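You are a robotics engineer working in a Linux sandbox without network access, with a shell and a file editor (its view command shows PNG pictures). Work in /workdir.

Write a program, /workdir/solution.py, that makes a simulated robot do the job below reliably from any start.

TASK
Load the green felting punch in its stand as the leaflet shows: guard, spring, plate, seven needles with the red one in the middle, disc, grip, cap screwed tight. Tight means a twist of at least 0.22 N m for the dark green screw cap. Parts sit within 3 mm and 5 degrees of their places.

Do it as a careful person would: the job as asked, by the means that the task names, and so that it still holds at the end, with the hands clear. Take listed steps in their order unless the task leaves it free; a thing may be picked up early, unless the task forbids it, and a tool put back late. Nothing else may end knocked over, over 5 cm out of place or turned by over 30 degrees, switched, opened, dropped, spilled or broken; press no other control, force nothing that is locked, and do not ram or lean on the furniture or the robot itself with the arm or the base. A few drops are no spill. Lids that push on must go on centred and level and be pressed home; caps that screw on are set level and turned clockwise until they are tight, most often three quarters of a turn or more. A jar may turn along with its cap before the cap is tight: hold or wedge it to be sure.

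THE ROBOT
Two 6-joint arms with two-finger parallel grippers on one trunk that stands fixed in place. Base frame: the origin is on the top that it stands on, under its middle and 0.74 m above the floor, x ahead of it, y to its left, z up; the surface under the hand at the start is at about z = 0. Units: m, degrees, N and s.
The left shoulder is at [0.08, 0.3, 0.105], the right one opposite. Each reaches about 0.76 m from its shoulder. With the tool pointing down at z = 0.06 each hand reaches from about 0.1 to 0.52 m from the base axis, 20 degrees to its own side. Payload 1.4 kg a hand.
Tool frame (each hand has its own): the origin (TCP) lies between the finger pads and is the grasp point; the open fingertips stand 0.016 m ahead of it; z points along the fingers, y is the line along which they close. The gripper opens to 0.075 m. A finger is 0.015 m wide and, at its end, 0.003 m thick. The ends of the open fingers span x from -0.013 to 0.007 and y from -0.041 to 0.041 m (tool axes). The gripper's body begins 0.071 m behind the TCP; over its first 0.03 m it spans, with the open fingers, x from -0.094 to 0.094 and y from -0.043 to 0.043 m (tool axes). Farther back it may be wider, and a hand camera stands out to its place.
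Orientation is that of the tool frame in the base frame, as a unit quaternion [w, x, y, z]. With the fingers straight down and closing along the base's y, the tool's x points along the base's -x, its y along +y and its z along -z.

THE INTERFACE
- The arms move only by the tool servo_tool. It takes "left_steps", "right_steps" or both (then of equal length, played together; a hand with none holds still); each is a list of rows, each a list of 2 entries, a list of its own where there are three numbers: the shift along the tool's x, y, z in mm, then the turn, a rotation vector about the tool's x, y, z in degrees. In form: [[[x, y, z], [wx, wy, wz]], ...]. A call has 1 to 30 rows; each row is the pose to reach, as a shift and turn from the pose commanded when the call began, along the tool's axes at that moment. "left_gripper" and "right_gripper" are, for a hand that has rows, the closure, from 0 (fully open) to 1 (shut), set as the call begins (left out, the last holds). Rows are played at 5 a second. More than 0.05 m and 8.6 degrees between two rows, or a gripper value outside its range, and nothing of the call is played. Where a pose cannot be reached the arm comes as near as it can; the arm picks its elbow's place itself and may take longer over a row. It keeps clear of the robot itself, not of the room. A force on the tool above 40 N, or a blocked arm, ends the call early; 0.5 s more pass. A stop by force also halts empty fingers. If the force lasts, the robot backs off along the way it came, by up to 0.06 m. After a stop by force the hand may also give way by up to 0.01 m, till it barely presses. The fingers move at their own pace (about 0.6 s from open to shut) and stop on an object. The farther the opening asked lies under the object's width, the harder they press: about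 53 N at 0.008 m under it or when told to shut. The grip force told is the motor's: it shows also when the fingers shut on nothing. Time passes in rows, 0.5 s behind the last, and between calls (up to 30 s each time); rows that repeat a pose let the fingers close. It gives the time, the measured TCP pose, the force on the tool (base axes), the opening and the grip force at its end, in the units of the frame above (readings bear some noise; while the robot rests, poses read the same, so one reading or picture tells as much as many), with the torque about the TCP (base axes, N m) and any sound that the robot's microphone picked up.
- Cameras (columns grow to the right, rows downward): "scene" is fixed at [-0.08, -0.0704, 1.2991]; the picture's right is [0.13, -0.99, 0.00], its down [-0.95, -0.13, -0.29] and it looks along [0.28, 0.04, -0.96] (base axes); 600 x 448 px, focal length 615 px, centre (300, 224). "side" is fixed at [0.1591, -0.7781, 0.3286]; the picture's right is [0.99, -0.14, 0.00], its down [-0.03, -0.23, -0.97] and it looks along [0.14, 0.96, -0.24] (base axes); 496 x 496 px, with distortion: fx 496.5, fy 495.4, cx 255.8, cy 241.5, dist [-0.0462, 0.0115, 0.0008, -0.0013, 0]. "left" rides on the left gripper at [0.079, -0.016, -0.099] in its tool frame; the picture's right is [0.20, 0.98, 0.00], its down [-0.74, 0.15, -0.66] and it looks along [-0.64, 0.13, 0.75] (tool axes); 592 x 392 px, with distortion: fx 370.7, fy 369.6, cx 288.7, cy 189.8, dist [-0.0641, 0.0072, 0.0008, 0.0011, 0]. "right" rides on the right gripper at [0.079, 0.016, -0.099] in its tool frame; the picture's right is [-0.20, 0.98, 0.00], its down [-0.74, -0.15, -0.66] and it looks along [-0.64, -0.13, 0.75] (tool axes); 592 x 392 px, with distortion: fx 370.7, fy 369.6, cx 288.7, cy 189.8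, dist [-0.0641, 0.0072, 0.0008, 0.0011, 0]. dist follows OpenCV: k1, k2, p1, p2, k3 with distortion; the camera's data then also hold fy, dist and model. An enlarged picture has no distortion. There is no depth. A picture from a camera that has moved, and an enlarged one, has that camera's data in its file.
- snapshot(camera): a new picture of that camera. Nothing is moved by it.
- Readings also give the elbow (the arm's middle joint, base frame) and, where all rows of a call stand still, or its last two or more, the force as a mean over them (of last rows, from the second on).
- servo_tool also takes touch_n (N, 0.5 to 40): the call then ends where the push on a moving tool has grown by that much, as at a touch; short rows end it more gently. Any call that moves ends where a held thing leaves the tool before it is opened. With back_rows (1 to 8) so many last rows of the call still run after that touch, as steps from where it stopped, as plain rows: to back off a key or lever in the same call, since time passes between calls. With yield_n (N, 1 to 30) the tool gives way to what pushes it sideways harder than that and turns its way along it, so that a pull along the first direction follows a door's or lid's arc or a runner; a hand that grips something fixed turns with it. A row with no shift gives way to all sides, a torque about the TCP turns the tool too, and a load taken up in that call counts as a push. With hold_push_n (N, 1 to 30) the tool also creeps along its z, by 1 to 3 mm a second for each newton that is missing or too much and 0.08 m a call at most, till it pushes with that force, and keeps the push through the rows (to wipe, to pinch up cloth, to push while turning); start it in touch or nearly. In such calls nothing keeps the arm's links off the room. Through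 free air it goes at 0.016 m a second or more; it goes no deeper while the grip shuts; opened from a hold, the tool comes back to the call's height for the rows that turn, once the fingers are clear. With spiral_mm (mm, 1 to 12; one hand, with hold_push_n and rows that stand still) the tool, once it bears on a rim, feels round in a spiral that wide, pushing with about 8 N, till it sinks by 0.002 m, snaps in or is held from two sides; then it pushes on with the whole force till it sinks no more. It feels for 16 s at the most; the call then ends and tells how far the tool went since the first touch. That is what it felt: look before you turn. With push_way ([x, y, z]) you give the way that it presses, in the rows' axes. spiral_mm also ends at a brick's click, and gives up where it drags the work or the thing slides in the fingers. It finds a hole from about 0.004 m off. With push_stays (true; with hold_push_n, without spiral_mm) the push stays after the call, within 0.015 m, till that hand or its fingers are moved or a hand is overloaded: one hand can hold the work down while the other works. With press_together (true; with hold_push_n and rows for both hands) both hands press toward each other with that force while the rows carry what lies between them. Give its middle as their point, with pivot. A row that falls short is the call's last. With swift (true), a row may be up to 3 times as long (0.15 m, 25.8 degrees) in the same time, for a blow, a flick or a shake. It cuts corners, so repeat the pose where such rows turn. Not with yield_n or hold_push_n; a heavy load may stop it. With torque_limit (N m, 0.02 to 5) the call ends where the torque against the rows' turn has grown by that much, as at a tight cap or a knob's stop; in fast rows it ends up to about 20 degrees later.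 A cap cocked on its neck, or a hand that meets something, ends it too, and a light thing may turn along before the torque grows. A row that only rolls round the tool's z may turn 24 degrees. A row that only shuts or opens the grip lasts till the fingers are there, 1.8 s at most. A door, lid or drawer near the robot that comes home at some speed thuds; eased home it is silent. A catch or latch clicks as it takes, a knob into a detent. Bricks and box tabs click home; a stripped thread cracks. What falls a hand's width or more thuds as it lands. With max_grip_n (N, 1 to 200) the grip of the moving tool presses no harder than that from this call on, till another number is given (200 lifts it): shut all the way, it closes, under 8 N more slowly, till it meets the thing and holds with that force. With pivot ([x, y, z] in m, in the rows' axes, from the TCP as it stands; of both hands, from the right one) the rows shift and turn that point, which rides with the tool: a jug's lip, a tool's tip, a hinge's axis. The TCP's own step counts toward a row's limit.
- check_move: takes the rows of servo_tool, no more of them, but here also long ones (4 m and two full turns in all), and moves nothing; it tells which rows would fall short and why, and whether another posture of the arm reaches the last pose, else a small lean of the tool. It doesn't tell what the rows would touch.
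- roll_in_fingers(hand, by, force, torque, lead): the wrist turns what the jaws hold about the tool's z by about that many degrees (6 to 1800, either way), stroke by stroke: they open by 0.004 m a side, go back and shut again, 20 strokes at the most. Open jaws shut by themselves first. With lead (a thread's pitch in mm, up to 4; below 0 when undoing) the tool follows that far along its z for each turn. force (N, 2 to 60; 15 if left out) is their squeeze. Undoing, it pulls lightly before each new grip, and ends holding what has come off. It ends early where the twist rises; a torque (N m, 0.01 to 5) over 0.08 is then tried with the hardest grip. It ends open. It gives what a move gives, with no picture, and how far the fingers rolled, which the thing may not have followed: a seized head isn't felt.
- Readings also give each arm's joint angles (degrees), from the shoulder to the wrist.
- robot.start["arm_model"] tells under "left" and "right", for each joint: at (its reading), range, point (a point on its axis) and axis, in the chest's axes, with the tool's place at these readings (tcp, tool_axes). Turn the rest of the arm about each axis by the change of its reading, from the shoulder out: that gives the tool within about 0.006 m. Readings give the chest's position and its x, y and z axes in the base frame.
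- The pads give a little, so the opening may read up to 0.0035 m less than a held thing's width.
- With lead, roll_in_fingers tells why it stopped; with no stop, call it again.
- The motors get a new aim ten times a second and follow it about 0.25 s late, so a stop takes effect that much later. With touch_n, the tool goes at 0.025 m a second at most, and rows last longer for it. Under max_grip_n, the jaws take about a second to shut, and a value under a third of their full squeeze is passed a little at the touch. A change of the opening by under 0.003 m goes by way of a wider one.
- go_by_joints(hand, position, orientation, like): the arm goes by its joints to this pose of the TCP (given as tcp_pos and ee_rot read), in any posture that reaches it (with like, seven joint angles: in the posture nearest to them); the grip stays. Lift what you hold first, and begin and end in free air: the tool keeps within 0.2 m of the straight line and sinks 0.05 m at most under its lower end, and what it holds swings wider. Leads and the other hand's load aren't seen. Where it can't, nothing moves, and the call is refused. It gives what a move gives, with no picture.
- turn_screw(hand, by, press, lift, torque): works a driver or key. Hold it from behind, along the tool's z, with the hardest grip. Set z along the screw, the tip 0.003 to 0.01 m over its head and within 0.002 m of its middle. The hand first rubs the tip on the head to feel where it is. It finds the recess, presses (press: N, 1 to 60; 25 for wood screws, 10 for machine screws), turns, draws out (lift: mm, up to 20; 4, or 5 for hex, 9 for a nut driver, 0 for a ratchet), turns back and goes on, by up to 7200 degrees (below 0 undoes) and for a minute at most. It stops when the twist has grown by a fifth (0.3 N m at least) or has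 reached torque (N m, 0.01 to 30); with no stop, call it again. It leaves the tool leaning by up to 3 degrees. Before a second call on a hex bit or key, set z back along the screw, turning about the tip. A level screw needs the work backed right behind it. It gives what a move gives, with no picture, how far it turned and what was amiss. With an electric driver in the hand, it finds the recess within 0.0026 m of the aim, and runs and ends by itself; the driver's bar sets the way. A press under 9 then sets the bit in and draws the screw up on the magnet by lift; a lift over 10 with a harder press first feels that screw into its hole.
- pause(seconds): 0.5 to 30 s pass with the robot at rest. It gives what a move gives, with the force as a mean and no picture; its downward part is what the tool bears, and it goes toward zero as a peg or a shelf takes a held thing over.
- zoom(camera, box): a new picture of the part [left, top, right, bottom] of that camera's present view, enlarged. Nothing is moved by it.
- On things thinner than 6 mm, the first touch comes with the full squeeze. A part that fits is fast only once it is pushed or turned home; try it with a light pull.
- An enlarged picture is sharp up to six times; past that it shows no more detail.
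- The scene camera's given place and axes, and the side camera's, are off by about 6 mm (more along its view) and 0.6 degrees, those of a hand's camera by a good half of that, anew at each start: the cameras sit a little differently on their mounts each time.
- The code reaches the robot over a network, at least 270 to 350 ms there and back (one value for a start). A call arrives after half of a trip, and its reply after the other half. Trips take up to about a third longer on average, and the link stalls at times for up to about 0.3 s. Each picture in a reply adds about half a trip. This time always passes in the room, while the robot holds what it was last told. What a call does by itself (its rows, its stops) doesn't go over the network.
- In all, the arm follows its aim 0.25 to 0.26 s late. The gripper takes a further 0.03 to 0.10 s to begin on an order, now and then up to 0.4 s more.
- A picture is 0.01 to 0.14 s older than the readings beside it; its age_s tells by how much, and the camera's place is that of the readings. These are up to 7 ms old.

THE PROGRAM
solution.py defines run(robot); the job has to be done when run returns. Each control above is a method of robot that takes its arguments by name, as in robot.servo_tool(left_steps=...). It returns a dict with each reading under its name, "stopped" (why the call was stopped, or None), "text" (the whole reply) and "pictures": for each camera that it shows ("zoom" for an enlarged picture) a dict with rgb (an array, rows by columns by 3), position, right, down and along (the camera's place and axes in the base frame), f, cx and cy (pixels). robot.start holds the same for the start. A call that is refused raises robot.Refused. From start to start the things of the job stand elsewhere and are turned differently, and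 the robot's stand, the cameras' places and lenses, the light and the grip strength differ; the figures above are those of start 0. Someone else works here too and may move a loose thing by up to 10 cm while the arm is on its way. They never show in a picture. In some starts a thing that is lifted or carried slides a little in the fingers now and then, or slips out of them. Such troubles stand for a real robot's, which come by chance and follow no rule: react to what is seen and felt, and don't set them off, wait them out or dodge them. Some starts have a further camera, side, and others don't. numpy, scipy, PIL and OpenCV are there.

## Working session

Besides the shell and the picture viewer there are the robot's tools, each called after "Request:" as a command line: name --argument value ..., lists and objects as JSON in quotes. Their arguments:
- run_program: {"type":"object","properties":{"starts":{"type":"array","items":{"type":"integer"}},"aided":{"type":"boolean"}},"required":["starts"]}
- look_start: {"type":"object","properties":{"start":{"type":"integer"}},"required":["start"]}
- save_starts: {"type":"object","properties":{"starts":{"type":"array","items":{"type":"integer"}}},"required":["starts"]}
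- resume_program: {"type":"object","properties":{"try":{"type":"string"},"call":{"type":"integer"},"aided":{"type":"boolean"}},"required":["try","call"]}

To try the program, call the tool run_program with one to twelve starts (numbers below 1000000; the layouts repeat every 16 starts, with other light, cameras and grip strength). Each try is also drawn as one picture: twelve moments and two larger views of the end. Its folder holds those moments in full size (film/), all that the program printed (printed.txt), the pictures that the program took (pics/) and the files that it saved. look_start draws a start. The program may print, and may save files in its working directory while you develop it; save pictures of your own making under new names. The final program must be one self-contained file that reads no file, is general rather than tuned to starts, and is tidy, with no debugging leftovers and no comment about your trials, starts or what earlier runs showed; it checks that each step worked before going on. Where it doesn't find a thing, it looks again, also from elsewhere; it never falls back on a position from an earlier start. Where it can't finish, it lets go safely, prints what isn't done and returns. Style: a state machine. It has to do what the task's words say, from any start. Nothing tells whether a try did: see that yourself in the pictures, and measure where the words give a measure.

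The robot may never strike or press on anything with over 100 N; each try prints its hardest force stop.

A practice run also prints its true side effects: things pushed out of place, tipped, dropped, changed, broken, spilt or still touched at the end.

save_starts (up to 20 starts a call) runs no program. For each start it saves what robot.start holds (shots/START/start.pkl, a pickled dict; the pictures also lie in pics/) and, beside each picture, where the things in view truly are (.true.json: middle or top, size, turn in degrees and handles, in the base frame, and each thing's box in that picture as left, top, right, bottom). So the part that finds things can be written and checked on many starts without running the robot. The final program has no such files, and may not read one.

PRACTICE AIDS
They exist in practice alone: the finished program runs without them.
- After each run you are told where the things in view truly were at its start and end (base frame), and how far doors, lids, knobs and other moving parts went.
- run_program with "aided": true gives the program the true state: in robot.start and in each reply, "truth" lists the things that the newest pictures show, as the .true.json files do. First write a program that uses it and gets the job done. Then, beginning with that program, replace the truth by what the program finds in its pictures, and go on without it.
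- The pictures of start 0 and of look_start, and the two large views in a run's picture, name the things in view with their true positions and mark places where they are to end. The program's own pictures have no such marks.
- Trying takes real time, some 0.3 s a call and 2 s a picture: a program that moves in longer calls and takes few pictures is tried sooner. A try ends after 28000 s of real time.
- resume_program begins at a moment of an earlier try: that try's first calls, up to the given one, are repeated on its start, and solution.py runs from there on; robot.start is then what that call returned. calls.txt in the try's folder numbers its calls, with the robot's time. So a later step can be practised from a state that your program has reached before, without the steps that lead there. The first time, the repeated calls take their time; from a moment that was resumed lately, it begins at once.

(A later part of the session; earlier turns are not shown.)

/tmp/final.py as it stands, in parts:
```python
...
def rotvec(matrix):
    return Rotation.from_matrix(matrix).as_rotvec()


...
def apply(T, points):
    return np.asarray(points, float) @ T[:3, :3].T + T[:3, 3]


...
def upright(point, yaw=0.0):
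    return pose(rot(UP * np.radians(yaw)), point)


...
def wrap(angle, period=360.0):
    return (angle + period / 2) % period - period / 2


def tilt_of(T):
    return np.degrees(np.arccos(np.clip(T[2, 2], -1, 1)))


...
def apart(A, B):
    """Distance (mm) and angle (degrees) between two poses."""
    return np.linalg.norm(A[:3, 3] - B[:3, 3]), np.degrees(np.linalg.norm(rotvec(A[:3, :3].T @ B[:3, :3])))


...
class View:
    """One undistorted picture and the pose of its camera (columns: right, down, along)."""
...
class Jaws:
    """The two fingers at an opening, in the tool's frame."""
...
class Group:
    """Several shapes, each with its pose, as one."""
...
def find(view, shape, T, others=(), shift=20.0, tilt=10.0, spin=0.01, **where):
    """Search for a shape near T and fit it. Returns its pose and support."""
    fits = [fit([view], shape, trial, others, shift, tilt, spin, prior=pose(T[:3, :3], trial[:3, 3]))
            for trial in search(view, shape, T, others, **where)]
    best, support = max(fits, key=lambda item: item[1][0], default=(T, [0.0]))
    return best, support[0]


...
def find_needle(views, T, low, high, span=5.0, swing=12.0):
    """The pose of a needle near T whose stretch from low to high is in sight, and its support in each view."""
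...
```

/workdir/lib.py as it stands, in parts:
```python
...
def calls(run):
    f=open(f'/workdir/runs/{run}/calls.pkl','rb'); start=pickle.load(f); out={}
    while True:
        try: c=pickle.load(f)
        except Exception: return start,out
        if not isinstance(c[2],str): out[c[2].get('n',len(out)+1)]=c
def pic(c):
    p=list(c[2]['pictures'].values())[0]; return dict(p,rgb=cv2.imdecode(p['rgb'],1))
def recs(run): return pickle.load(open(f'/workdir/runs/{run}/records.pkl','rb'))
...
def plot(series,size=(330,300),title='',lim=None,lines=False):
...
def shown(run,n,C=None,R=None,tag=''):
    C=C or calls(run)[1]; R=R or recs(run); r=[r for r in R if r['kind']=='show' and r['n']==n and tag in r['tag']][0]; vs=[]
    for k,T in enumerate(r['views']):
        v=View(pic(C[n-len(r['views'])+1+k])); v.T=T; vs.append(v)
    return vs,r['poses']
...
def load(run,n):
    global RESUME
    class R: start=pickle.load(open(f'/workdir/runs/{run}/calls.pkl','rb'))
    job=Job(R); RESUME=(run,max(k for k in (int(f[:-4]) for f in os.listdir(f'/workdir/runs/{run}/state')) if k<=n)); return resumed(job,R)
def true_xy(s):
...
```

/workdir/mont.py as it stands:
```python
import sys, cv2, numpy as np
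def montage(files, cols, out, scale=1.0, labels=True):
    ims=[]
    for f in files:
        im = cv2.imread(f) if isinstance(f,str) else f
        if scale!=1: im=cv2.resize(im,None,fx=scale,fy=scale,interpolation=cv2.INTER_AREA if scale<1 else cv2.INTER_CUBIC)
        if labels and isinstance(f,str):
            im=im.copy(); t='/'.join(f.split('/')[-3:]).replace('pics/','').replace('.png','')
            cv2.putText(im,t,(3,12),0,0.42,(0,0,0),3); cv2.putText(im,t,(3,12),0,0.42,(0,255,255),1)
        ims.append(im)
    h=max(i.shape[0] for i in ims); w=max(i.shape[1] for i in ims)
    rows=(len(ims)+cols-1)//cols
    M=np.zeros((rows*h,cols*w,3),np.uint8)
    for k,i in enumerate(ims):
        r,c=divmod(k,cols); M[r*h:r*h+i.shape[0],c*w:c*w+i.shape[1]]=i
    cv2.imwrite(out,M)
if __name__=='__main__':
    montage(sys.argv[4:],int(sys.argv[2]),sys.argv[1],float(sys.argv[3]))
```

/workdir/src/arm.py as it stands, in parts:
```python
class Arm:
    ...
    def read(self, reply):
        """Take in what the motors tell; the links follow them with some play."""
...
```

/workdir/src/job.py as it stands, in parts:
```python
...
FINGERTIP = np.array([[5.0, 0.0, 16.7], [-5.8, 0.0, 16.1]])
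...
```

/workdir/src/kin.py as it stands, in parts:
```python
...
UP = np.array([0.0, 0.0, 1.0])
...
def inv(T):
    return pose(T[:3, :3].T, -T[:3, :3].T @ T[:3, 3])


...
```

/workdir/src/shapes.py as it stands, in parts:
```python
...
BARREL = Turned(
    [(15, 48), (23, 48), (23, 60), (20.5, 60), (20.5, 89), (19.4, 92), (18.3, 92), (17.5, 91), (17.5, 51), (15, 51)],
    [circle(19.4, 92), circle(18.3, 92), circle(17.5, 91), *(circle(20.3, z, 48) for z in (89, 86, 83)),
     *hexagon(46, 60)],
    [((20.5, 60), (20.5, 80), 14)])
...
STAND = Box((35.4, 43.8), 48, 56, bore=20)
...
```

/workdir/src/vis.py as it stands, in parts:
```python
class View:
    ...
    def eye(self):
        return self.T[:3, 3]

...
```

View /workdir/v/a.jpg

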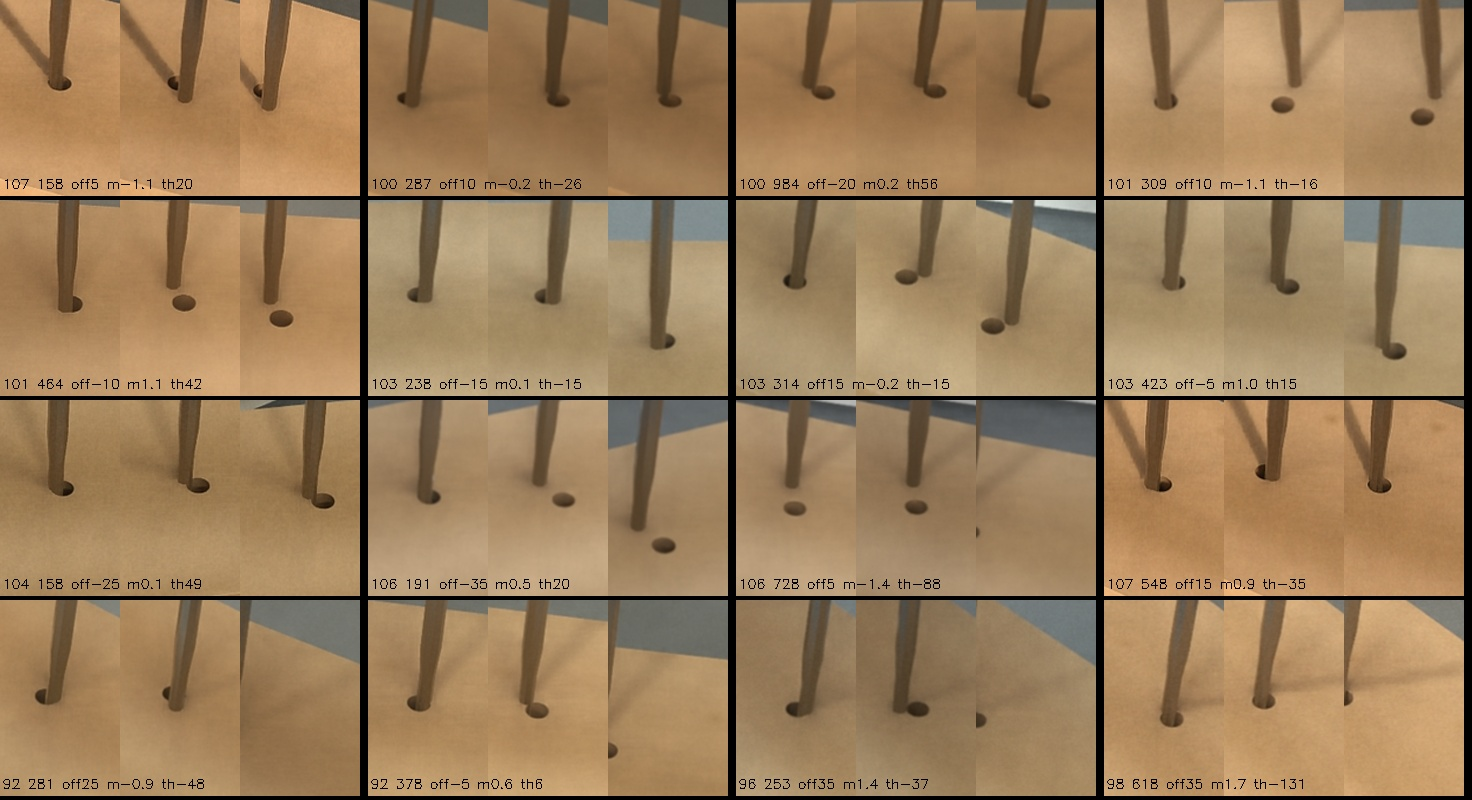

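```bash
cd /workdir && cat > an_as6.py <<'E'
from lib import *
R=pickle.load(open('AS2.pkl','rb')); run=None
for r in R:
    if r['run']!=run: run=r['run']; C=calls(run)[1]; RR=recs(run)
    for k,n,tool in (('o',r['n0'],r['tool']),('s',r['n1'],r['shut'])):
        v=shown(run,n,C,RR)[0][0]; T,(s,)=find_needle([v],upright(r['c'],r['h']),41,62,span=5,swing=7)
        r[k]=np.r_[apply(inv(tool)@T,np.outer([0,19,38,72],UP))[:,1],T[2,3]-r['c'][2],s]
    r['dtool']=(inv(r['tool'])@r['shut'])[:3,3]
pickle.dump(R,open('AS3.pkl','wb'))
E
python3 an_as6.py; cat > an_as7.py <<'E'
from lib import *
R=[r for r in pickle.load(open('AS3.pkl','rb')) if (r['run'][9:],r['n']) not in (('100',984),('106',728))]
for r in R: r['th']=wrap(r['a']['yaw']-r['h']); r['J']=bool(r['jam'] and r['lift'][2]>=1 and r['lift'][4]>=1); r['sg']=np.sign(r['th'])
for r in R:
    if r['J']: print(r['run'][9:],r['n'],r['bite'],round(r['th']),round(r['m'],1),r['o'],r['s'],round(180-tilt_of(r['tool'])))
G=[r for r in R if r['o'][5]>.3 and r['s'][5]>.3 and r['w']>.3]; print(len(G))
def P(f,t,lim=None,sel=lambda r:r['bite']>6): return plot([np.array([f(r) for r in G if sel(r) and r['J']==j]).reshape(-1,2) for j in (False,True)],(480,400),t,lim)
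montage([P(lambda r:(r['m'],r['o'][1]),'m / y19 open',((-2,-4),(2,4))),P(lambda r:(abs(r['th']),r['o'][3]*r['sg']),'|th| / y72*sg',((0,-5),(70,5))),P(lambda r:(r['o'][0]*r['sg'],r['o'][2]*r['sg']),'y0 / y38 open *sg',((-4,-4),(4,4))),
 P(lambda r:(r['s'][0]*r['sg'],r['s'][2]*r['sg']),'y0 / y38 shut *sg',((-4,-3),(4,3))),P(lambda r:(r['bite']+r['o'][4],r['w']+np.random.rand()*.08),'bite+dz / w',((0,.4),(20,1.4)),lambda r:1),P(lambda r:(r['bite']+r['o'][4],r['s'][4]-r['o'][4]),'bite+dz / ddz',((0,-5),(20,7)),lambda r:1)],3,'v/a.jpg')
E
python3 an_as7.py
```

```text
107 158 14 20 -1.1 [0.97 1.28 1.59 2.15 1.75 0.77] [ 1.33  0.93  0.53 -0.19  1.25  0.8 ] 25
100 287 14 -26 -0.2 [ 2.13  1.86  1.59  1.11 -0.75  0.81] [-1.07 -0.73 -0.39  0.22  0.    0.77] 30
101 309 9 -16 -1.1 [2.15 1.81 1.48 0.88 0.   0.78] [1.03 0.82 0.6  0.22 0.5  0.78] 19
101 464 9 42 1.1 [-4.17 -3.15 -2.14 -0.33 -1.5   0.85] [-1.81 -1.38 -0.95 -0.19  0.5   0.86] 25
103 238 14 -15 0.1 [0.79 0.99 1.19 1.54 0.   0.9 ] [-0.11 -0.01  0.08  0.24 -0.5   0.88] 25
103 314 9 -15 -0.2 [ 1.37  0.79  0.2  -0.84  1.75  0.87] [ 1.14  0.76  0.38 -0.31  1.75  0.87] 25
103 423 9 15 1.0 [-2.5  -2.16 -1.82 -1.2   1.    0.86] [-1.22 -0.88 -0.53  0.08  1.25  0.84] 25
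104 158 9 49 0.1 [-1.74 -0.82  0.11  1.76  1.    0.89] [-1.84 -1.46 -1.08 -0.41  1.75  0.84] 25
106 191 14 20 0.5 [-0.64 -0.4  -0.17  0.25  0.5   0.79] [ 0.58  0.38  0.19 -0.16  1.    0.81] 25
107 548 9 -35 0.9 [-1.24 -0.83 -0.43  0.29  0.75  0.77] [-0.92 -0.7  -0.48 -0.08  1.75  0.7 ] 25
92 281 14 -48 -0.9 [ 2.64  2.19  1.74  0.93 -0.5   0.86] [1.79 1.34 0.89 0.09 0.75 0.84] 25
92 378 14 6 0.6 [-0.81 -0.94 -1.06 -1.29 -0.25  0.83] [ 0.59  0.43  0.26 -0.03 -1.    0.81] 24
96 253 14 -37 1.4 [-1.52 -1.88 -2.23 -2.87 -1.5   0.84] [-0.38 -0.31 -0.25 -0.14 -0.75  0.84] 25
98 618 9 -131 1.7 [ 0.86 -0.32 -1.49 -3.59  0.75  0.84] [ 4.53  3.2   1.87 -0.52  1.74  0.85] 25
707
```

View /workdir/v/a.jpg

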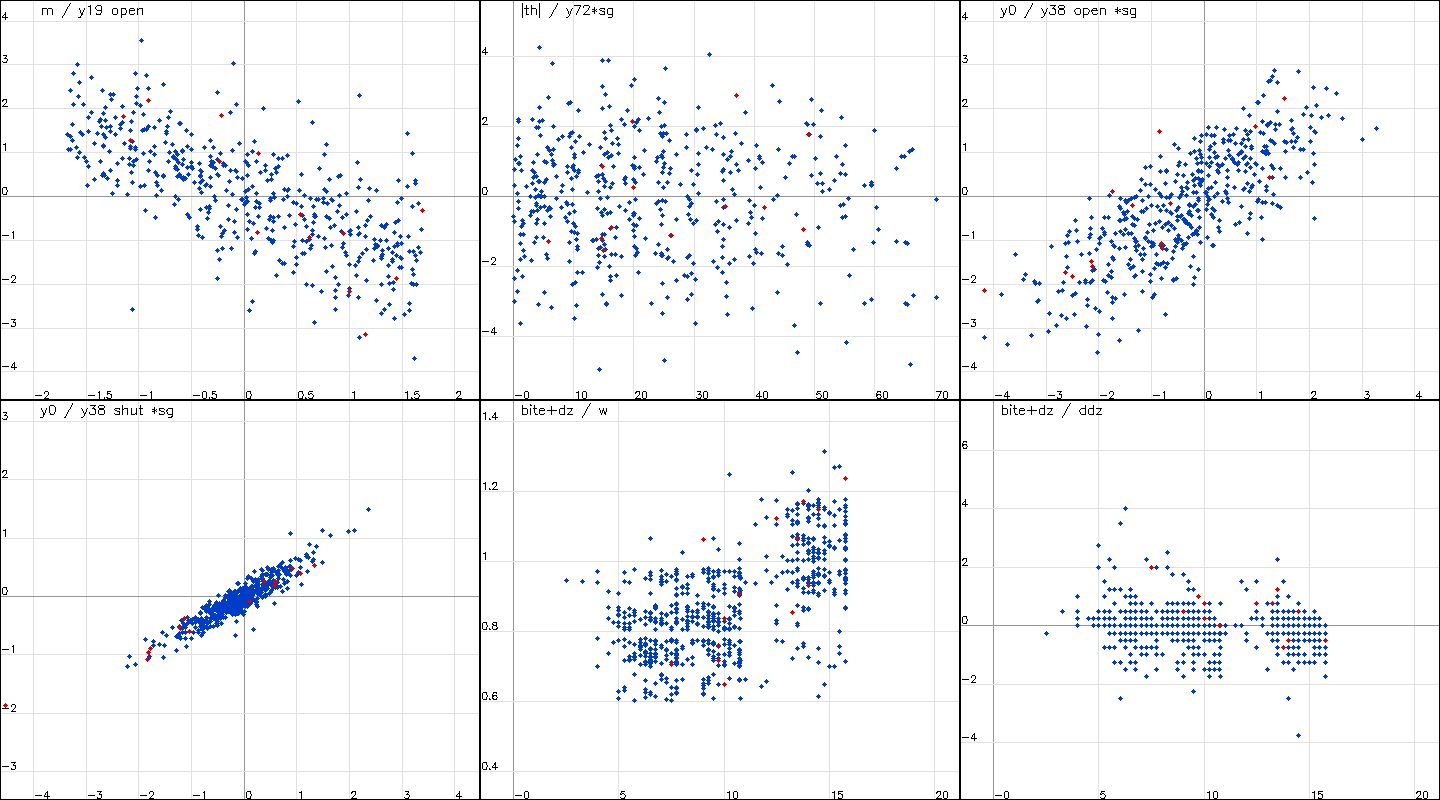

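```bash
cd /workdir && sed -n '/^class Arm/,$p' src/arm.py
```

```text
class Arm:
    """One arm: its readings, the command that its motors hold, and what is known of its errors."""

    PLAY = np.array([0.13, 0.02, 0.02, 0.02, 0.10, 0.12])
    LAG = np.array([[0.33, 0.95, 1.05, 0.8, 0.6, 0.56], [0.33, 0.72, 0.65, 0.7, 0.6, 0.56]])
    KICK = np.array([[0.45, 1.3, 1.1, 1.1, 0.7, 0.7], [0.45, 1.0, 0.8, 1.0, 0.7, 0.7]])
    ERROR_SPREAD = np.array([2.5, 2.5, 2.5, 2.5, 2.5, 4.0, 18.0, 18.0, 6.0, 0.3])

    def __init__(self, side, start):
        self.side = side
        self.kin = Kinematics(start["arm_model"][side], np.round(start["chest position"], 3))
        self.q = np.array(start[f"{side}_joint angles"])[Kinematics.JOINTS]
        self.slack = np.zeros(6)
        self.read(start)
        self.command = self.q.copy()
        self.lag, self.kick = self.LAG.copy(), self.KICK.copy()
        self.errors = np.zeros(len(self.ERROR_SPREAD))
        self.sightings = []
        self.told_mount = inv(self.kin.forward(self.q)) @ camera_pose(start["pictures"][side])
        self.mount = self.told_mount
        self.load = np.zeros((0, 4))
        outward = np.sign(self.kin.base[1])
        self.palm = np.vstack([CAMERA * [1, -outward, 1, 1], PALM])
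        self.rest = self.kin.inverse(pose(hand_axes(outward * 35, 30), [270, outward * 445, 250]))

    def read(self, reply):
        """Take in what the motors tell; the links follow them with some play."""
        w, x, y, z = reply[f"{self.side}_ee_rot"]
        axes = Rotation.from_quat([x, y, z, w]).as_matrix()
        q = self.kin.inverse(pose(axes, np.array(reply[f"{self.side}_tcp_pos"]) * 1000))
        self.q, self.slack = q, np.clip(self.slack - (q - self.q), -self.PLAY, self.PLAY)
        self.opening = reply[f"{self.side}_gripper_width"] * 1000
        self.force = np.array(reply[f"{self.side}_wrist_force"])
        self.moment = np.array(reply[f"{self.side}_moment"])

    def offsets(self, q, errors=None):
        """True minus told joint angles: fixed offsets, and a shoulder that sags as it leans out."""
        errors = self.errors if errors is None else errors
        return errors[:6] + np.array([0, errors[9] * q[1] / 30, 0, 0, 0, 0])

    def tool(self, q=None, errors=None):
        """The true tool pose for told joint angles."""
        q = self.q + self.slack if q is None else q
        errors = self.errors if errors is None else errors
        return shifted(self.kin.forward(q + self.offsets(q, errors)), errors[6:9])

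    def solve(self, T):
        """The told joint angles for a true tool pose."""
        q = self.kin.inverse(shifted(T, -self.errors[6:9]))
        return q - self.offsets(q - self.offsets(q))

    def jacobian(self, point):
        """Motion of a point (mm) and turn of the tool (degrees) per degree of each joint."""
        J = self.kin.jacobian(self.q + self.offsets(self.q), point - self.errors[6:9])
        return np.vstack([np.radians(J[:3]), J[3:]])

    def strain(self, q):
        """How much each joint's friction grows with the load on it."""
        return np.array([1, max(1 + 0.018 * q[1], 0.35), 1, 1, 1, 1])

    def lead(self, path):
        """Commands that run ahead of a path as far as friction holds each joint back, and the joints' last ways."""
        way, mark, commands = np.zeros(6), self.q + self.slack, []
        for q in path:
            turned = np.abs(q - mark) > 0.03
            way, mark = np.where(turned, np.sign(q - mark), way), np.where(turned, q, mark)
            lead = np.where(way > 0, self.lag[1], self.lag[0]) * self.strain(q) + self.PLAY
            commands.append(q + np.where(way == 0, -self.slack, way * lead))
        return commands, way

    def rows(self, commands):
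        """Joint commands as steps of the tool; their turns run on evenly past half a turn."""
        rows, turn = [], np.zeros(3)
        for q in commands:
            T = inv(self.kin.forward(self.command)) @ self.kin.forward(q)
            short = np.degrees(rotvec(T[:3, :3]))
            long = short * (1 - 360 / max(np.linalg.norm(short), 1e-30))
            turn = min(short, long, key=lambda way: np.linalg.norm(way - turn))
            rows.append([T[:3, 3].tolist(), turn.tolist()])
        return rows

    def learn(self, seen, known, height, doubt=0.0, spin=1e3):
        """Refine the arm's errors: the hand's camera has seen a thing whose pose is known within doubt mm."""
        tool = self.tool()
        seen, known = seen @ upright(UP * height), known @ upright(UP * height)
        ray = unit(seen[:3, 3] - (tool @ self.mount)[:3, 3])
        spread = 0.2 * np.eye(3) + 0.8 * np.outer(ray, ray) + doubt**2 * np.diag([1, 1, 0])
        weights = np.linalg.inv(np.linalg.cholesky(spread)), 1 / np.radians([0.8, 0.8, spin])
        self.sightings.append((self.q + self.slack, inv(tool) @ seen, known, *weights))
        self.errors = least_squares(self.misfit, self.errors, x_scale=self.ERROR_SPREAD, max_nfev=8).x

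    def misfit(self, errors):
        terms = [errors / self.ERROR_SPREAD]
        for q, in_hand, known, shift_weight, turn_weight in self.sightings:
            T = self.tool(q, errors) @ in_hand
            miss = np.r_[shift_weight @ (T - known)[:3, 3], turn_weight * rotvec(T[:3, :3] @ known[:3, :3].T)]
            terms.append(miss / (1 + miss**2 / 9) ** 0.25)
        return np.concatenate(terms)

    def hand(self, T, opening=None):
        """Balls (x, y, z, radius) that fill the hand and its load."""
        fingers = FINGER + [0, (self.opening if opening is None else opening) / 2, 0, 0]
        balls = np.vstack([self.palm, fingers, fingers * [1, -1, 1, 1], self.load])
        return np.c_[apply(T, balls[:, :3]), balls[:, 3]]

    def limbs(self, q, errors):
        """Balls that fill the arm from its foot to its wrist."""
        links = self.kin.links(q + self.offsets(q, errors))
        return np.array([[*apply(links[k], self.kin.points[k] + at) + errors[6:9], radius] for k, at, radius in LIMBS])


FINGER = np.array([(3, 1.5, 14, 2.5), (-4, 1.5, 14, 2.5), (2, 2.5, 4, 4), (-7, 2.5, 4, 4), (-17, 2.5, -2, 4),
                   (1, 4, -10, 5), (-12, 4, -12, 5), (-26, 4, -14, 5), (-2, 8, -30, 8), (-20, 8, -30, 8),
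                   (-38, 7, -32, 8), (-5, 10, -55, 11), (-30, 10, -55, 11), (-55, 9, -55, 11)])
CAMERA = np.array([(75, 17, -104, 20), (77, 19, -124, 20)])
PALM = np.array([(45, 0, -113, 17), (10, 0, -117, 13), (-44, 0, -120, 32), (-44, 0, -165, 32),
                 *((x, y, -82, 18) for x in (-10, -44, -78) for y in (-28, 0, 28)), (-82, 0, -105, 18)])
LIMBS = [(0, (0, 0, -40), 39), (0, (10, 0, 15), 44), *((1, (0, 0, z), 40) for z in (0, 50, 100, 150, 200)),
         (2, (0, 0, 0), 55), *((2, (x, 0, 60), 38) for x in (20, 70, 120, 170)), (3, (0, 0, 0), 48),
         (4, (0, 0, 60), 42)]
UPPER_LIMBS = 8


class Block:
    """An obstacle: an upright prism whose plan is a rectangle (half sides) grown by a radius."""

    def __init__(self, T, half, radius, height):
        self.back, self.half, self.radius, self.height = inv(T), np.array(half), radius, height

    def clearance(self, balls):
        p = apply(self.back, balls[:, :3])
        outside = np.abs(p[:, :2]) - self.half
        beside = np.linalg.norm(np.maximum(outside, 0), axis=1) + np.minimum(outside.max(1), 0) - self.radius
        above = p[:, 2] - self.height
        distance = np.hypot(np.maximum(beside, 0), np.maximum(above, 0)) + np.minimum(np.maximum(beside, above), 0)
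        return (distance - balls[:, 3]).min()


def gap(balls, others):
    return (cdist(balls[:, :3], others[:, :3]) - balls[:, 3:] - others[:, 3]).min()


class Trouble(Exception):
    """A step did not go as planned."""


class Rig:
    """Moves the arms against their joints' friction, round obstacles, and takes pictures."""

    SUBSETS = [list(c) for n in range(1, 7) for c in itertools.combinations(range(6), n)]
    SCATTER = 0.08
    KICK_GAIN = 0.35

    def __init__(self, robot):
        self.robot = robot
        self.lenses = robot.start["pictures"]
        self.arms = [Arm(side, robot.start) for side in ("left", "right")]

    def other(self, arm):
        return self.arms[arm is self.arms[0]]

    def play(self, arm, commands, **options):
        """Play joint commands, one a row. Returns why the call was stopped, if it was."""
        rows = []
        for before, q in zip([arm.command, *commands], commands):
            distance, angle = apart(arm.kin.forward(before), arm.kin.forward(q))
            rows += list(np.linspace(before, q, int(max(distance / 45, angle / 8)) + 2)[1:])
        for first in range(0, len(rows), 30):
            part = rows[first:first + 30]
            reply = self.robot.servo_tool(**{f"{arm.side}_steps": arm.rows(part)}, **options)
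            arm.command = part[-1]
            for each in self.arms:
                each.read(reply)
            if reply["stopped"] or "out of reach" in reply["text"]:
                note("STOP", [l for l in reply["text"].split("\n") if not l.startswith(("left_", "right_", "chest", "time", "left j", "right j"))])  #dev
                arm.command = arm.q
                self.take_hold(arm)
                return reply["stopped"] or "out of reach"
        return None

    def take_hold(self, arm):
        """Set the command to the reading: rows count from it, and it is lost after a stop and drifts with use."""
        q, told = arm.q, arm.kin.forward(arm.q)
        x, y, z, w = Rotation.from_matrix(told[:3, :3]).as_quat()
        with contextlib.suppress(self.robot.Refused):
            arm.read(self.robot.go_by_joints(hand=arm.side, position=(told[:3, 3] / 1000).tolist(),
                                             orientation=[w, x, y, z]))
            arm.command = q

    def follow(self, arm, path, wait=1, free=True, **options):
        """Lead the joints along a path, and learn from a free move how far they trail."""
        before, (commands, way) = arm.q, arm.lead(path)
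        stopped = self.play(arm, commands + commands[-1:] * wait, **options)
        record("follow", side=arm.side, before=before, path=path, way=way, command=arm.command, q=arm.q, slack=arm.slack, free=free, stopped=stopped, wait=wait)  #dev
        if stopped and free:
            raise Trouble(f"the {arm.side} arm was stopped: {stopped}")
        cell = (way > 0).astype(int), np.arange(6)
        behind = np.clip(way * (arm.command - arm.q) / arm.strain(arm.q), 0.4 * arm.LAG[cell], 1.7 * arm.LAG[cell])
        arm.lag[cell] += 0.25 * (behind - arm.lag[cell]) * (way * (arm.q - before) > 0.6) * free
        return stopped

    def line(self, arm, goal, pace=12.0, **options):
        """Move the tool straight to a pose, by pace mm a row at most."""
        start = arm.tool()
        distance, angle = apart(start, goal)
        count = int(max(distance / pace, angle / 5)) + 1
        step = np.r_[(goal - start)[:3, 3], rotvec(goal[:3, :3] @ start[:3, :3].T)]
        shares = np.r_[0.3, np.arange(1, count), count - 0.3, count] / count if count > 1 else [1.0]
        path = [arm.solve(moved(start, step * share, start[:3, 3])) for share in shares]
        if min(arm.kin.margin(q) for q in path) < 1:
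            raise Trouble(f"a pose is beyond the {arm.side} arm's reach")
        return self.follow(arm, path, **options)

    def nudge(self, arm, step):
        """Turn joints by small angles; a steady push would stick and then jump, so the least get a short kick."""
        before, way = arm.q, np.sign(step)
        cell = (way > 0).astype(int), np.arange(6)
        travel = way * (step + arm.slack + way * arm.PLAY)
        kicked = (way != 0) & (travel < 0.7)
        push = before + way * (travel + arm.lag[cell] * arm.strain(before))
        kick = before + way * (travel / self.KICK_GAIN + arm.kick[cell] * arm.strain(before))
        if stopped := self.play(arm, [np.where(kicked, kick, push), np.where(kicked, before, push)]):
            raise Trouble(f"the {arm.side} arm was stopped: {stopped}")
        gone = way * (arm.q - before)
        record("pulse", side=arm.side, amp=kick - before, kicked=kicked, travel=travel, gone=gone, d=arm.q - before)  #dev
        change = np.where(gone < 0.03, 0.25, np.clip(0.3 * (travel - gone) / self.KICK_GAIN, -0.3, 0.3))
        arm.kick[cell] = np.clip(arm.kick[cell] + change * kicked, 0.3 * arm.KICK[cell], 1.8 * arm.KICK[cell])

    def trim(self, arm, goal, point, within=0.4, turned=(1.3, 1.3, 9.0), tries=8):
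        """Close in on a pose with as few joints as will do, as each that moves adds its own scatter."""
        for left in range(tries, 0, -1):
            now = arm.tool()
            turn = np.degrees(rotvec(goal[:3, :3] @ now[:3, :3].T))
            askew = np.linalg.norm(turn / turned) > 1 and left > 3
            weights = np.r_[1, 1, 0.2, (2.0 if askew else 0.45) / np.array(turned)]
            miss = np.r_[apply(goal, point) - apply(now, point), turn] * weights
            if np.linalg.norm(miss[:2]) < within and np.abs(miss[2:]).max() < max(within / 2, 0.45):
                break
            J, options = arm.jacobian(apply(now, point)) * weights[:, None], []
            for joints in self.SUBSETS:
                A = J[:, joints]
                angles = np.linalg.solve(A.T @ A + 0.002 * np.diag((A**2).sum(0)), A.T @ miss)
                scatter = np.hypot(self.SCATTER, 0.15 * np.minimum(np.abs(angles), 1))
                options.append((((A @ angles - miss) ** 2).sum() + ((A * scatter) ** 2).sum(), angles @ np.eye(6)[joints]))
            step = min(options, key=lambda option: option[0])[1]
            note("   trim", miss / weights, step)  #dev
            self.nudge(arm, step)

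    def room(self, arm, q, blocks, opening=None, other=None):
        """Free space round an arm in a posture, less the wider berth that the robot gives itself."""
        moving = np.vstack([arm.hand(arm.tool(q), opening), arm.limbs(q, arm.errors)[3:]])
        own = gap(arm.hand(arm.kin.forward(q), opening), arm.limbs(q, 0 * arm.errors)[:UPPER_LIMBS])
        other = self.bulk(self.other(arm)) if other is None else other
        return min(own - 8, gap(moving, other) - 15, 10 * (arm.kin.margin(q) - 2.5),
                   *(block.clearance(moving) for block in blocks))

    def bulk(self, arm, q=None):
        q = arm.q if q is None else q
        return np.vstack([arm.hand(arm.tool(q)), arm.limbs(q, arm.errors)])

    def legs(self, arm, stations):
        """Rows that ease from posture to posture."""
        path = []
        for a, b in zip(stations, stations[1:]):
            poses = [arm.kin.forward(q) for q in np.linspace(a, b, 5)]
            distance, angle = np.sum([apart(A, B) for A, B in zip(poses, poses[1:])], 0)
            count = int(max(distance / 36, angle / 6.5)) + 1
            path += [a + (b - a) * share for share in np.r_[np.arange(count) + 0.5, count] / count if distance > 0.5]
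        return path

    def allowed(self, arm, path):
        """Whether the robot finds every posture of a path in reach and clear of itself."""
        picked = arm.lead(path)[0][::-(len(path) // 30 + 1)][::-1]
        try:
            return "short" not in self.robot.check_move(**{f"{arm.side}_steps": arm.rows(picked)})["text"]
        except self.robot.Refused:
            return False

    def route(self, arm, goal, blocks):
        """A clear path to a posture: straight in joint space, or with the shoulder drawn back on the way."""
        start, other = arm.q + arm.slack, self.bulk(self.other(arm))
        ends = [(arm.tool(q)[:3, 3], self.room(arm, q, blocks, other=other)) for q in (start, goal)]

        def clear(q):
            point = arm.tool(q)[:3, 3]
            wanted = min(15, *(room - 2 + 0.1 * np.linalg.norm(point - end) for end, room in ends))
            return self.room(arm, q, blocks, other=other) >= wanted

        def detours(q):
            tucked = np.r_[q[0], arm.rest[1:]]
            lifted = [q - [0, lift, 0, 0, 0, 0] for lift in (8, 18, 30)]
            over = arm.solve(raised(arm.tool(q), 70))
            return [[], [over], *([p] for p in lifted), [tucked], [over, tucked], [lifted[1], tucked]]

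        plans = [[start, *out, *back[::-1], goal] for out in detours(start) for back in detours(goal)]
        refusals = 0
        for plan in sorted(plans, key=lambda plan: np.abs(np.diff(plan, axis=0)).max(1).sum() + 3 * len(plan)):
            path = self.legs(arm, plan)
            between = [(a + b) / 2 for a, b in zip(path, path[1:])]
            if refusals < 5 and all(map(clear, path + between)):
                if not path or self.allowed(arm, path):
                    return path
                refusals += 1
        return None

    def try_travel(self, arm, goal, blocks):
        """Go to a posture if there is a way; the other arm makes room if it has to."""
        path, other = self.route(arm, goal, blocks), self.other(arm)
        if path is None and (aside := self.route(other, other.rest, blocks)):
            self.follow(other, aside)
            path = self.route(arm, goal, blocks)
        if path:
            self.follow(arm, path, wait=2)
            self.take_hold(arm)
        return path is not None

    def travel(self, arm, goal, blocks):
        if not self.try_travel(arm, goal, blocks):
            raise Trouble(f"the {arm.side} arm has no clear way")

    def grip(self, arm, opening, force=200.0):
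        """Set the jaws to an opening (mm), squeezing no harder than a force."""
        closure = float(np.clip(1 - opening / 75, 0, 1))
        self.play(arm, [arm.q] * 2, **{f"{arm.side}_gripper": closure}, max_grip_n=force)

    def zoom(self, camera, T, point, radius):
        """An enlarged picture that shows a ball round a point, for a camera that stands at T."""
        lens = self.lenses[camera]
        size = np.array(lens["rgb"].shape[1::-1])
        p = apply(inv(T), point)
        half = size / 2 * np.clip(2 * lens["f"] * radius / p[2] / size.min(), 1 / 6, 1)
        middle = np.clip([lens["cx"], lens["cy"]] + lens["f"] * p[:2] / p[2], half, size - half)
        box = [int(round(edge)) for edge in (*(middle - half), *(middle + half))]
        return View(self.robot.zoom(camera=camera, box=box)["pictures"]["zoom"])

    def look(self, arm, point, radius):
        """A hand camera's view of a point, placed where the camera truly is."""
        view = self.zoom(arm.side, arm.tool() @ arm.mount, point, radius)
        view.T = arm.tool() @ arm.mount
        return view

    def vantage(self, arm, targets, cost, blocks, other, berth=18.0, extent=30.0):
        """The posture of least cost(bearing, elevation, distance) whose camera has a free view of some points."""
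        options, target = [], np.mean(targets, 0)
        for toward, elevation, swerve, lean in itertools.product(
                range(-150, 151, 10), range(12, 75, 8), (-30, -15, 0, 15, 30), range(-8, 61, 8)):
            ray = np.r_[np.cos(np.radians([toward, toward - 90])) * np.cos(np.radians(elevation)),
                        -np.sin(np.radians(elevation))]
            axes = hand_axes(toward + swerve, lean)
            x, y, z = ray @ axes @ arm.mount[:3, :3]
            if abs(x) < 0.5 * z and abs(y) < 0.3 * z:
                options += [(cost(toward, elevation, distance) + 0.5 * abs(x), ray, axes, distance)
                            for distance in (150, 180, 215, 250, 290, 340)]
        best = 6.0, None
        for _, ray, axes, distance in sorted(options, key=lambda option: option[0]):
            q = arm.solve(pose(axes, target - ray * distance - axes @ arm.mount[:3, 3]))
            if arm.kin.margin(q) > 5 and all(self.sees(arm, q, point, extent, other) for point in targets):
                room = self.room(arm, q, blocks, other=other)
                if room > berth:
                    return q
                best = (room + 2, q) if room > best[0] else best
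        if best[1] is None:
            raise Trouble(f"the {arm.side} camera has no place to look from")
        note("tight vantage", *best)  #dev
        return best[1]

    def sees(self, arm, q, target, extent, other):
        """Whether a target is well within a hand camera's picture, hidden neither by its fingers nor by the other arm."""
        T = arm.tool(q)
        x, y, z = apply(inv(T @ arm.mount), target)
        sight = np.linspace([*(T @ arm.mount)[:3, 3], 0], [*target, extent], 24)[5:]
        far = other[np.linalg.norm(other[:, :3] - target, axis=1) > 70]
        return abs(x) < 0.6 * z and abs(y) < 0.35 * z and gap(sight, np.vstack([arm.hand(T)[4:], far])) > 0
```

```bash
cd /workdir && cat > an_as8.py <<'E'
from lib import *
R=pickle.load(open('AS3.pkl','rb'))
for r in R:
    if r['w']<.3: print(r['run'][9:],r['n'],r['K'],r['i'],r['bite'],r['side'],round(r['off']),r['o'],r['c'],apply(r['tool'],FINGERTIP)[:,2].min()-r['c'][2]-79,r['a']['centre'])
E
python3 an_as8.py; grep -h TROUBLE runs/049_start10[06]/notes.txt; grep -h "after lift" runs/0{24,25,27,39}_*/notes.txt | awk -F']' '{print $3}' | awk '{print $1}' | sort -n | tail -22 | tr '\n' ' '; grep -c "rack is not where" runs/0{24,25,27,39}_*/notes.txt | grep -v ':0'
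```

```text
100 420 4 6 6 left 25 [0.4  0.49 0.59 0.75 0.25 0.82] [328.02  75.82   7.26] -5.820387681302549 [0.339, 0.071, 0.048]
100 567 0 4 6 right -15 [ 1.2   0.7   0.21 -0.68  1.    0.82] [376.69 -29.4   11.46] -5.2441787726914555 [0.39, -0.036, 0.047]
100 587 0 6 6 right -20 [ 1.15  1.32  1.48  1.78 -0.5   0.82] [376.58 -29.03  11.46] -5.144069931323074 [0.389, -0.033, 0.047]
106 381 1 1 6 right -25 [-0.5  -0.06  0.39  1.19 -0.5   0.87] [304.71 -35.43   9.18] -5.282099126433508 [0.309, -0.042, 0.047]
106 392 1 2 14 right -25 [12.68 10.97  9.26  6.2   0.    0.  ] [304.71 -35.43   9.18] -14.826039484355903 [0.313, -0.036, 0.047]
106 401 1 3 14 right 10 [1.91 1.77 1.62 1.36 0.   0.  ] [304.71 -35.43   9.18] -12.288439112722813 [0.313, -0.035, 0.047]
106 410 1 4 6 right -10 [13.33 10.84  8.34  3.88  0.    0.  ] [304.71 -35.43   9.18] -5.964697035376872 [0.313, -0.035, 0.047]
106 421 1 5 14 right -30 [10.66  8.69  6.71  3.18  0.    0.  ] [304.71 -35.43   9.18] -7.162460260776385 [0.314, -0.036, 0.047]
106 430 1 6 6 right -25 [7.47 6.77 6.08 4.84 0.   0.  ] [304.71 -35.43   9.18] -6.5217981626156245 [0.314, -0.036, 0.047]
106 459 4 0 6 left -30 [ 0.88  1.01  1.14  1.36 -0.25  0.85] [302.36  55.46   7.69] -5.716109407889604 [0.306, 0.05, 0.047]
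106 469 4 1 6 left -30 [2.07 1.7  1.33 0.66 0.25 0.84] [302.23  55.04   7.69] -5.323601809456449 [0.306, 0.048, 0.047]
106 477 4 2 6 left -35 [-0.23 -0.18 -0.14 -0.06  0.5   0.82] [302.24  55.1    7.69] -5.632294649231056 [0.306, 0.048, 0.047]
106 550 5 1 6 left 25 [-0.81 -1.24 -1.67 -2.44 -0.75  0.82] [299.94  85.65   8.19] -6.028235811317771 [0.304, 0.079, 0.047]
106 559 5 2 6 left 35 [-1.85 -1.53 -1.2  -0.62 -1.5   0.84] [299.5   86.21   8.19] -5.539650291286691 [0.303, 0.079, 0.048]
106 718 6 0 14 left 10 [-2.88 -3.26 -3.64 -4.32 -1.75  0.85] [299.43 120.3    7.94] -5.727394192821009 [0.303, 0.11, 0.048]
106 927 0 0 6 right 35 [-1.22 -1.98 -2.74 -4.1  -0.25  0.87] [309.82 -57.31   9.76] -5.878587967564556 [0.315, -0.064, 0.047]
106 936 0 1 6 right 5 [ 2.58  1.65  0.73 -0.92  0.25  0.86] [310.25 -58.11   9.76] -5.890836056748384 [0.315, -0.064, 0.047]
106 963 0 4 6 right -25 [ 0.58  1.1   1.61  2.54 -0.75  0.86] [310.44 -54.81   9.76] -5.850367044645822 [0.315, -0.062, 0.047]
106 1101 5 1 6 left 30 [-0.14 -0.57 -0.99 -1.75 -1.    0.82] [298.41  91.4    7.75] -4.483584068282028 [0.302, 0.085, 0.047]
106 1147 5 6 6 left 10 [-1.15 -1.42 -1.68 -2.16 -0.5   0.83] [297.58  92.9    7.75] -5.160995596707437 [0.302, 0.086, 0.047]
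96 561 0 6 6 right 25 [ 1.98  1.13  0.27 -1.26  0.25  0.86] [304.86  21.1   10.2 ] -3.4201665732237956 [0.313, 0.03, 0.047]
98 610 3 1 6 left -30 [ 0.68  0.36  0.05 -0.51 -0.25  0.85] [353.37 103.93   7.09] -5.699733049682763 [0.338, 0.113, 0.047]
[651] TROUBLE draw a pose is beyond the right arm's reach
[500] TROUBLE draw the left arm was stopped: stopped in row 5 (left hand): the held thing left the tool; the commanded pose is now the measured one
1.48 1.5 1.61 1.65 2.27 2.3 3.03 3.67 4.2 5.57 5.7 5.73 6.09 6.66 6.73 6.84 6.99 7.51 7.62 9.68 9.83 10.94 runs/027_start102/notes.txt:2
runs/027_start95/notes.txt:1
```

```bash
cd /workdir && python3 - <<'E'
import glob,re,numpy as np
F=[];L=[];seen=set()
for f in sorted(glob.glob('runs/0[2-4]*/notes.txt'))[::-1]:
    s=f.split('start')[1].split('/')[0]
    ls=[l for l in open(f) if '] calibrate ' in l]
    if s in seen or len(ls)<10: continue
    seen.add(s)
    for k,l in enumerate(ls[:10]):
        v=float(l.split()[-1]); (F if k%5==0 else L).append(v)
        if v<.62: print(f[5:-10],k,l.strip()[:150])
print(len(seen),np.percentile(F,[0,5,25,50,95]),np.percentile(L,[0,1,5,25,50,95]))
E
sed -n '/^def find(/,/^def find_in_pair/p' src/vis.py
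```

```text
049_start106 0 [27] calibrate left [ 71.79  20.23  67.72  76.46  86.39 -12.71] [ -5.61 -16.19   6.77] [-1.71  2.23  2.27] 0.58
049_start102 5 [50] calibrate right [ 65.97  -7.29 101.68  77.71  88.75  -8.94] [24.18  6.66 -9.54] [-1.51 -2.39 -9.92] 0.53
049_start102 6 [54] calibrate right [64.98 11.67 92.02 68.46 92.19 -1.03] [20.8  -6.97  1.73] [ 2.53 -3.16 -9.49] 0.43
049_start102 7 [58] calibrate right [ 66.57  -4.43 111.21  54.15 108.02  42.99] [  3.22 -24.13  11.14] [-3.86 -0.68 -5.59] 0.29
049_start100 5 [50] calibrate right [ 46.4  -17.48 109.37  80.21  88.81  -8.52] [ 18.99 -29.16  -7.91] [-6.5   3.66  5.02] 0.6
027_start91 0 [27] calibrate left [ 63.49  20.84  70.98  80.34  88.41 -11.4 ] [ 2.09 21.75 -4.31] [3.43 2.55 2.1 ] 0.56
027_start90 0 [27] calibrate left [ 71.32  22.74  63.67  78.02  86.26 -13.17] [-10.67  -7.48   7.42] [-2.17  2.11  2.34] 0.61
027_start89 5 [50] calibrate right [ 66.01  -1.65 101.    80.64  90.    -8.99] [ 5.92 -9.13  4.42] [ 0.29  0.19 -3.44] 0.58
024_start71 5 [50] calibrate right [ 53.75  -4.55 102.37  82.18  90.   -11.25] [  9.23 -48.87  -3.79] [ -6.52   5.55 -10.02] 0.4
024_start71 6 [54] calibrate right [ 53.16   5.67  93.01  81.32  90.   -11.84] [  4.72 -47.32   6.39] [-9.78  6.34 -6.16] 0.49
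024_start61 5 [50] calibrate right [ 65.32  -4.96 102.81  82.15  90.    -9.68] [ 11.17 -11.59  -1.67] [-1.49  1.56 -2.54] 0.59
024_start52 5 [50] calibrate right [ 41.24 -15.45 106.99  80.69  88.1  -13.63] [ -4.89 -25.7   -5.67] [-7.3   4.27 -1.17] 0.59
023_start37 5 [50] calibrate right [ 52.69  -6.43 104.47  81.96  90.   -12.31] [17.   -5.84 -0.39] [-3.83  1.5  -2.11] 0.57
023_start37 6 [54] calibrate right [ 49.47   9.2   91.56  74.83  89.09 -13.38] [-3.25  2.28 -0.92] [ 1.22 -0.42  0.53] 0.52
021_start39 5 [50] calibrate right [ 49.88  -6.19 104.67  81.52  90.   -15.12] [  7.39 -33.49 -11.62] [-6.66  7.49 -2.8 ] 0.51
58 [0.4  0.58 0.66 0.7  0.8 ] [0.29   0.6726 0.74   0.8    0.83   0.89  ]
def find(view, shape, T, others=(), shift=20.0, tilt=10.0, spin=0.01, **where):
    """Search for a shape near T and fit it. Returns its pose and support."""
    fits = [fit([view], shape, trial, others, shift, tilt, spin, prior=pose(T[:3, :3], trial[:3, 3]))
            for trial in search(view, shape, T, others, **where)]
    best, support = max(fits, key=lambda item: item[1][0], default=(T, [0.0]))
    return best, support[0]


def loose_support(view, shape, T, others, support):
    """A fit's support, reckoned anew if it is poor: cameras and parts may well be a little off their places."""
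    if support > 0.45:
        return support
    return max(support, fit([view], shape, T, others, shift=2, tilt=1.5, spin=0.5)[1][0] - 0.1)


def best_match(views, shape, trials, others=()):
    """The trial pose whose outline lies best on the edges in the views."""
    scores = np.zeros(len(trials))
    for view in views:
        field = edge_field(view.smooth, 1.2)
        points, tangents = visible_outline(view, shape, trials[len(trials) // 2], others)
        for k, trial in enumerate(trials if len(points) else ()):
            pixels, normals = in_picture(view, trial, points, tangents)
            scores[k] += (view.sample(pixels, field) * doubled(normals)).sum() / len(points)
    return trials[np.argmax(scores)]


def find_in_pair(views, shape, T, others=(), tilt=10.0, spin=0.01, **where):
```

```bash
cd /workdir && cat > an_cal.py <<'E'
from lib import *
seen=set(); out=[]
for f in sorted(glob.glob('runs/0[2-4]*/notes.txt'))[::-1]:
    s=f.split('start')[1].split('/')[0]; run=f.split('/')[1]
    ls=[l for l in open(f) if '] calibrate ' in l]
    if s in seen or len(ls)!=10 or run<'023': continue
    seen.add(s); ns=[int(l[1:l.index(']')]) for l in ls]
    try:
        st=sorted(int(x[:-4]) for x in os.listdir(f'runs/{run}/state')); job=load(run,min(k for k in st if k>ns[-1]))
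        fh=open(f'runs/{run}/calls.pkl','rb'); pickle.load(fh); C={}
        while len(C)<ns[5]:
            c=pickle.load(fh)
            if not isinstance(c[2],str): C[c[2]['n']]=c
        R=recs(run)
    except Exception as e: print(run,e); continue
    for arm,n in zip(job.rig.arms,(ns[0],ns[5])):
        (v,),(T,)=shown(run,n,C,R); arm.read(C[max(k for k in C if k<n and C[k][0]=='servo_tool')][2]); arm.slack*=0
        out.append(dict(run=run,side=arm.side,pic=pic(C[n]),VT=v.T,T=T,barrel=job.places['barrel'],true=v.T@inv(arm.tool()@arm.mount)@job.places['barrel'],tool=v.T@inv(arm.mount)))
pickle.dump(out,open('CAL.pkl','wb')); print(len(out))
E
python3 an_cal.py; cat > an_cal2.py <<'E'
from lib import *
O=pickle.load(open('CAL.pkl','rb')); stack=Group([(STAND,np.eye(4)),(BARREL,np.eye(4))]); k0=int(sys.argv[1]); res=[]
if not k0: print(np.abs([np.r_[apply(o['true'],UP*78)-apply(o['barrel'],UP*78),np.degrees(rotvec(o['true'][:3,:3]@o['barrel'][:3,:3].T))] for o in O]).max(0))
for o in O[k0::2]:
    v=View(o['pic']); v.T=o['VT']; scr=[(Jaws(75),o['tool'])]; t=time.time()
    T,s=find(v,stack,o['barrel'],scr,spin=10,span=80,tilts=(-6,0,6),spins=(-7,0,7),depths=range(-32,33,8))
    T2,s2=find(v,BARREL,T,scr,spin=10,span=20,tilts=(-3,0,3),spins=(-4,0,4),depths=range(-12,13,4))
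    e=lambda T:np.r_[np.linalg.norm(apply(T,UP*78)-apply(o['true'],UP*78)),apart(T,o['true'])[1]]
    res.append(np.r_[e(o['T']),e(T),e(T2),s,s2,time.time()-t])
    if res[-1][:6].max()>4: print(o['run'],o['side'],res[-1],flush=True)
print(np.percentile(res,[5,50,95],axis=0))
E
export OMP_NUM_THREADS=1 OPENBLAS_NUM_THREADS=1; python3 an_cal2.py 0 > v/o0 & python3 an_cal2.py 1 > v/o1; wait; cat v/o0 v/o1
```

```text
049_start102 min() iterable argument is empty
108
[22.44 39.46 11.77  6.84  5.29  7.02]
[[0.57 0.45 0.54 0.16 0.57 0.45 0.65 0.61 3.49]
 [1.14 0.73 1.08 0.52 1.11 0.74 0.74 0.73 5.36]
 [2.02 1.08 1.79 0.83 2.03 1.1  0.81 0.81 8.67]]
025_start72 right [1.1  0.65 0.88 0.16 1.53 5.19 0.72 0.58 5.71]
024_start52 right [2.99 5.51 0.99 0.66 0.99 0.72 0.74 0.73 3.5 ]
[[0.55 0.47 0.61 0.23 0.56 0.48 0.63 0.6  3.47]
 [1.26 0.72 1.24 0.41 1.26 0.72 0.72 0.69 5.54]
 [2.73 1.26 2.29 0.7  1.97 1.04 0.79 0.75 8.64]]
```

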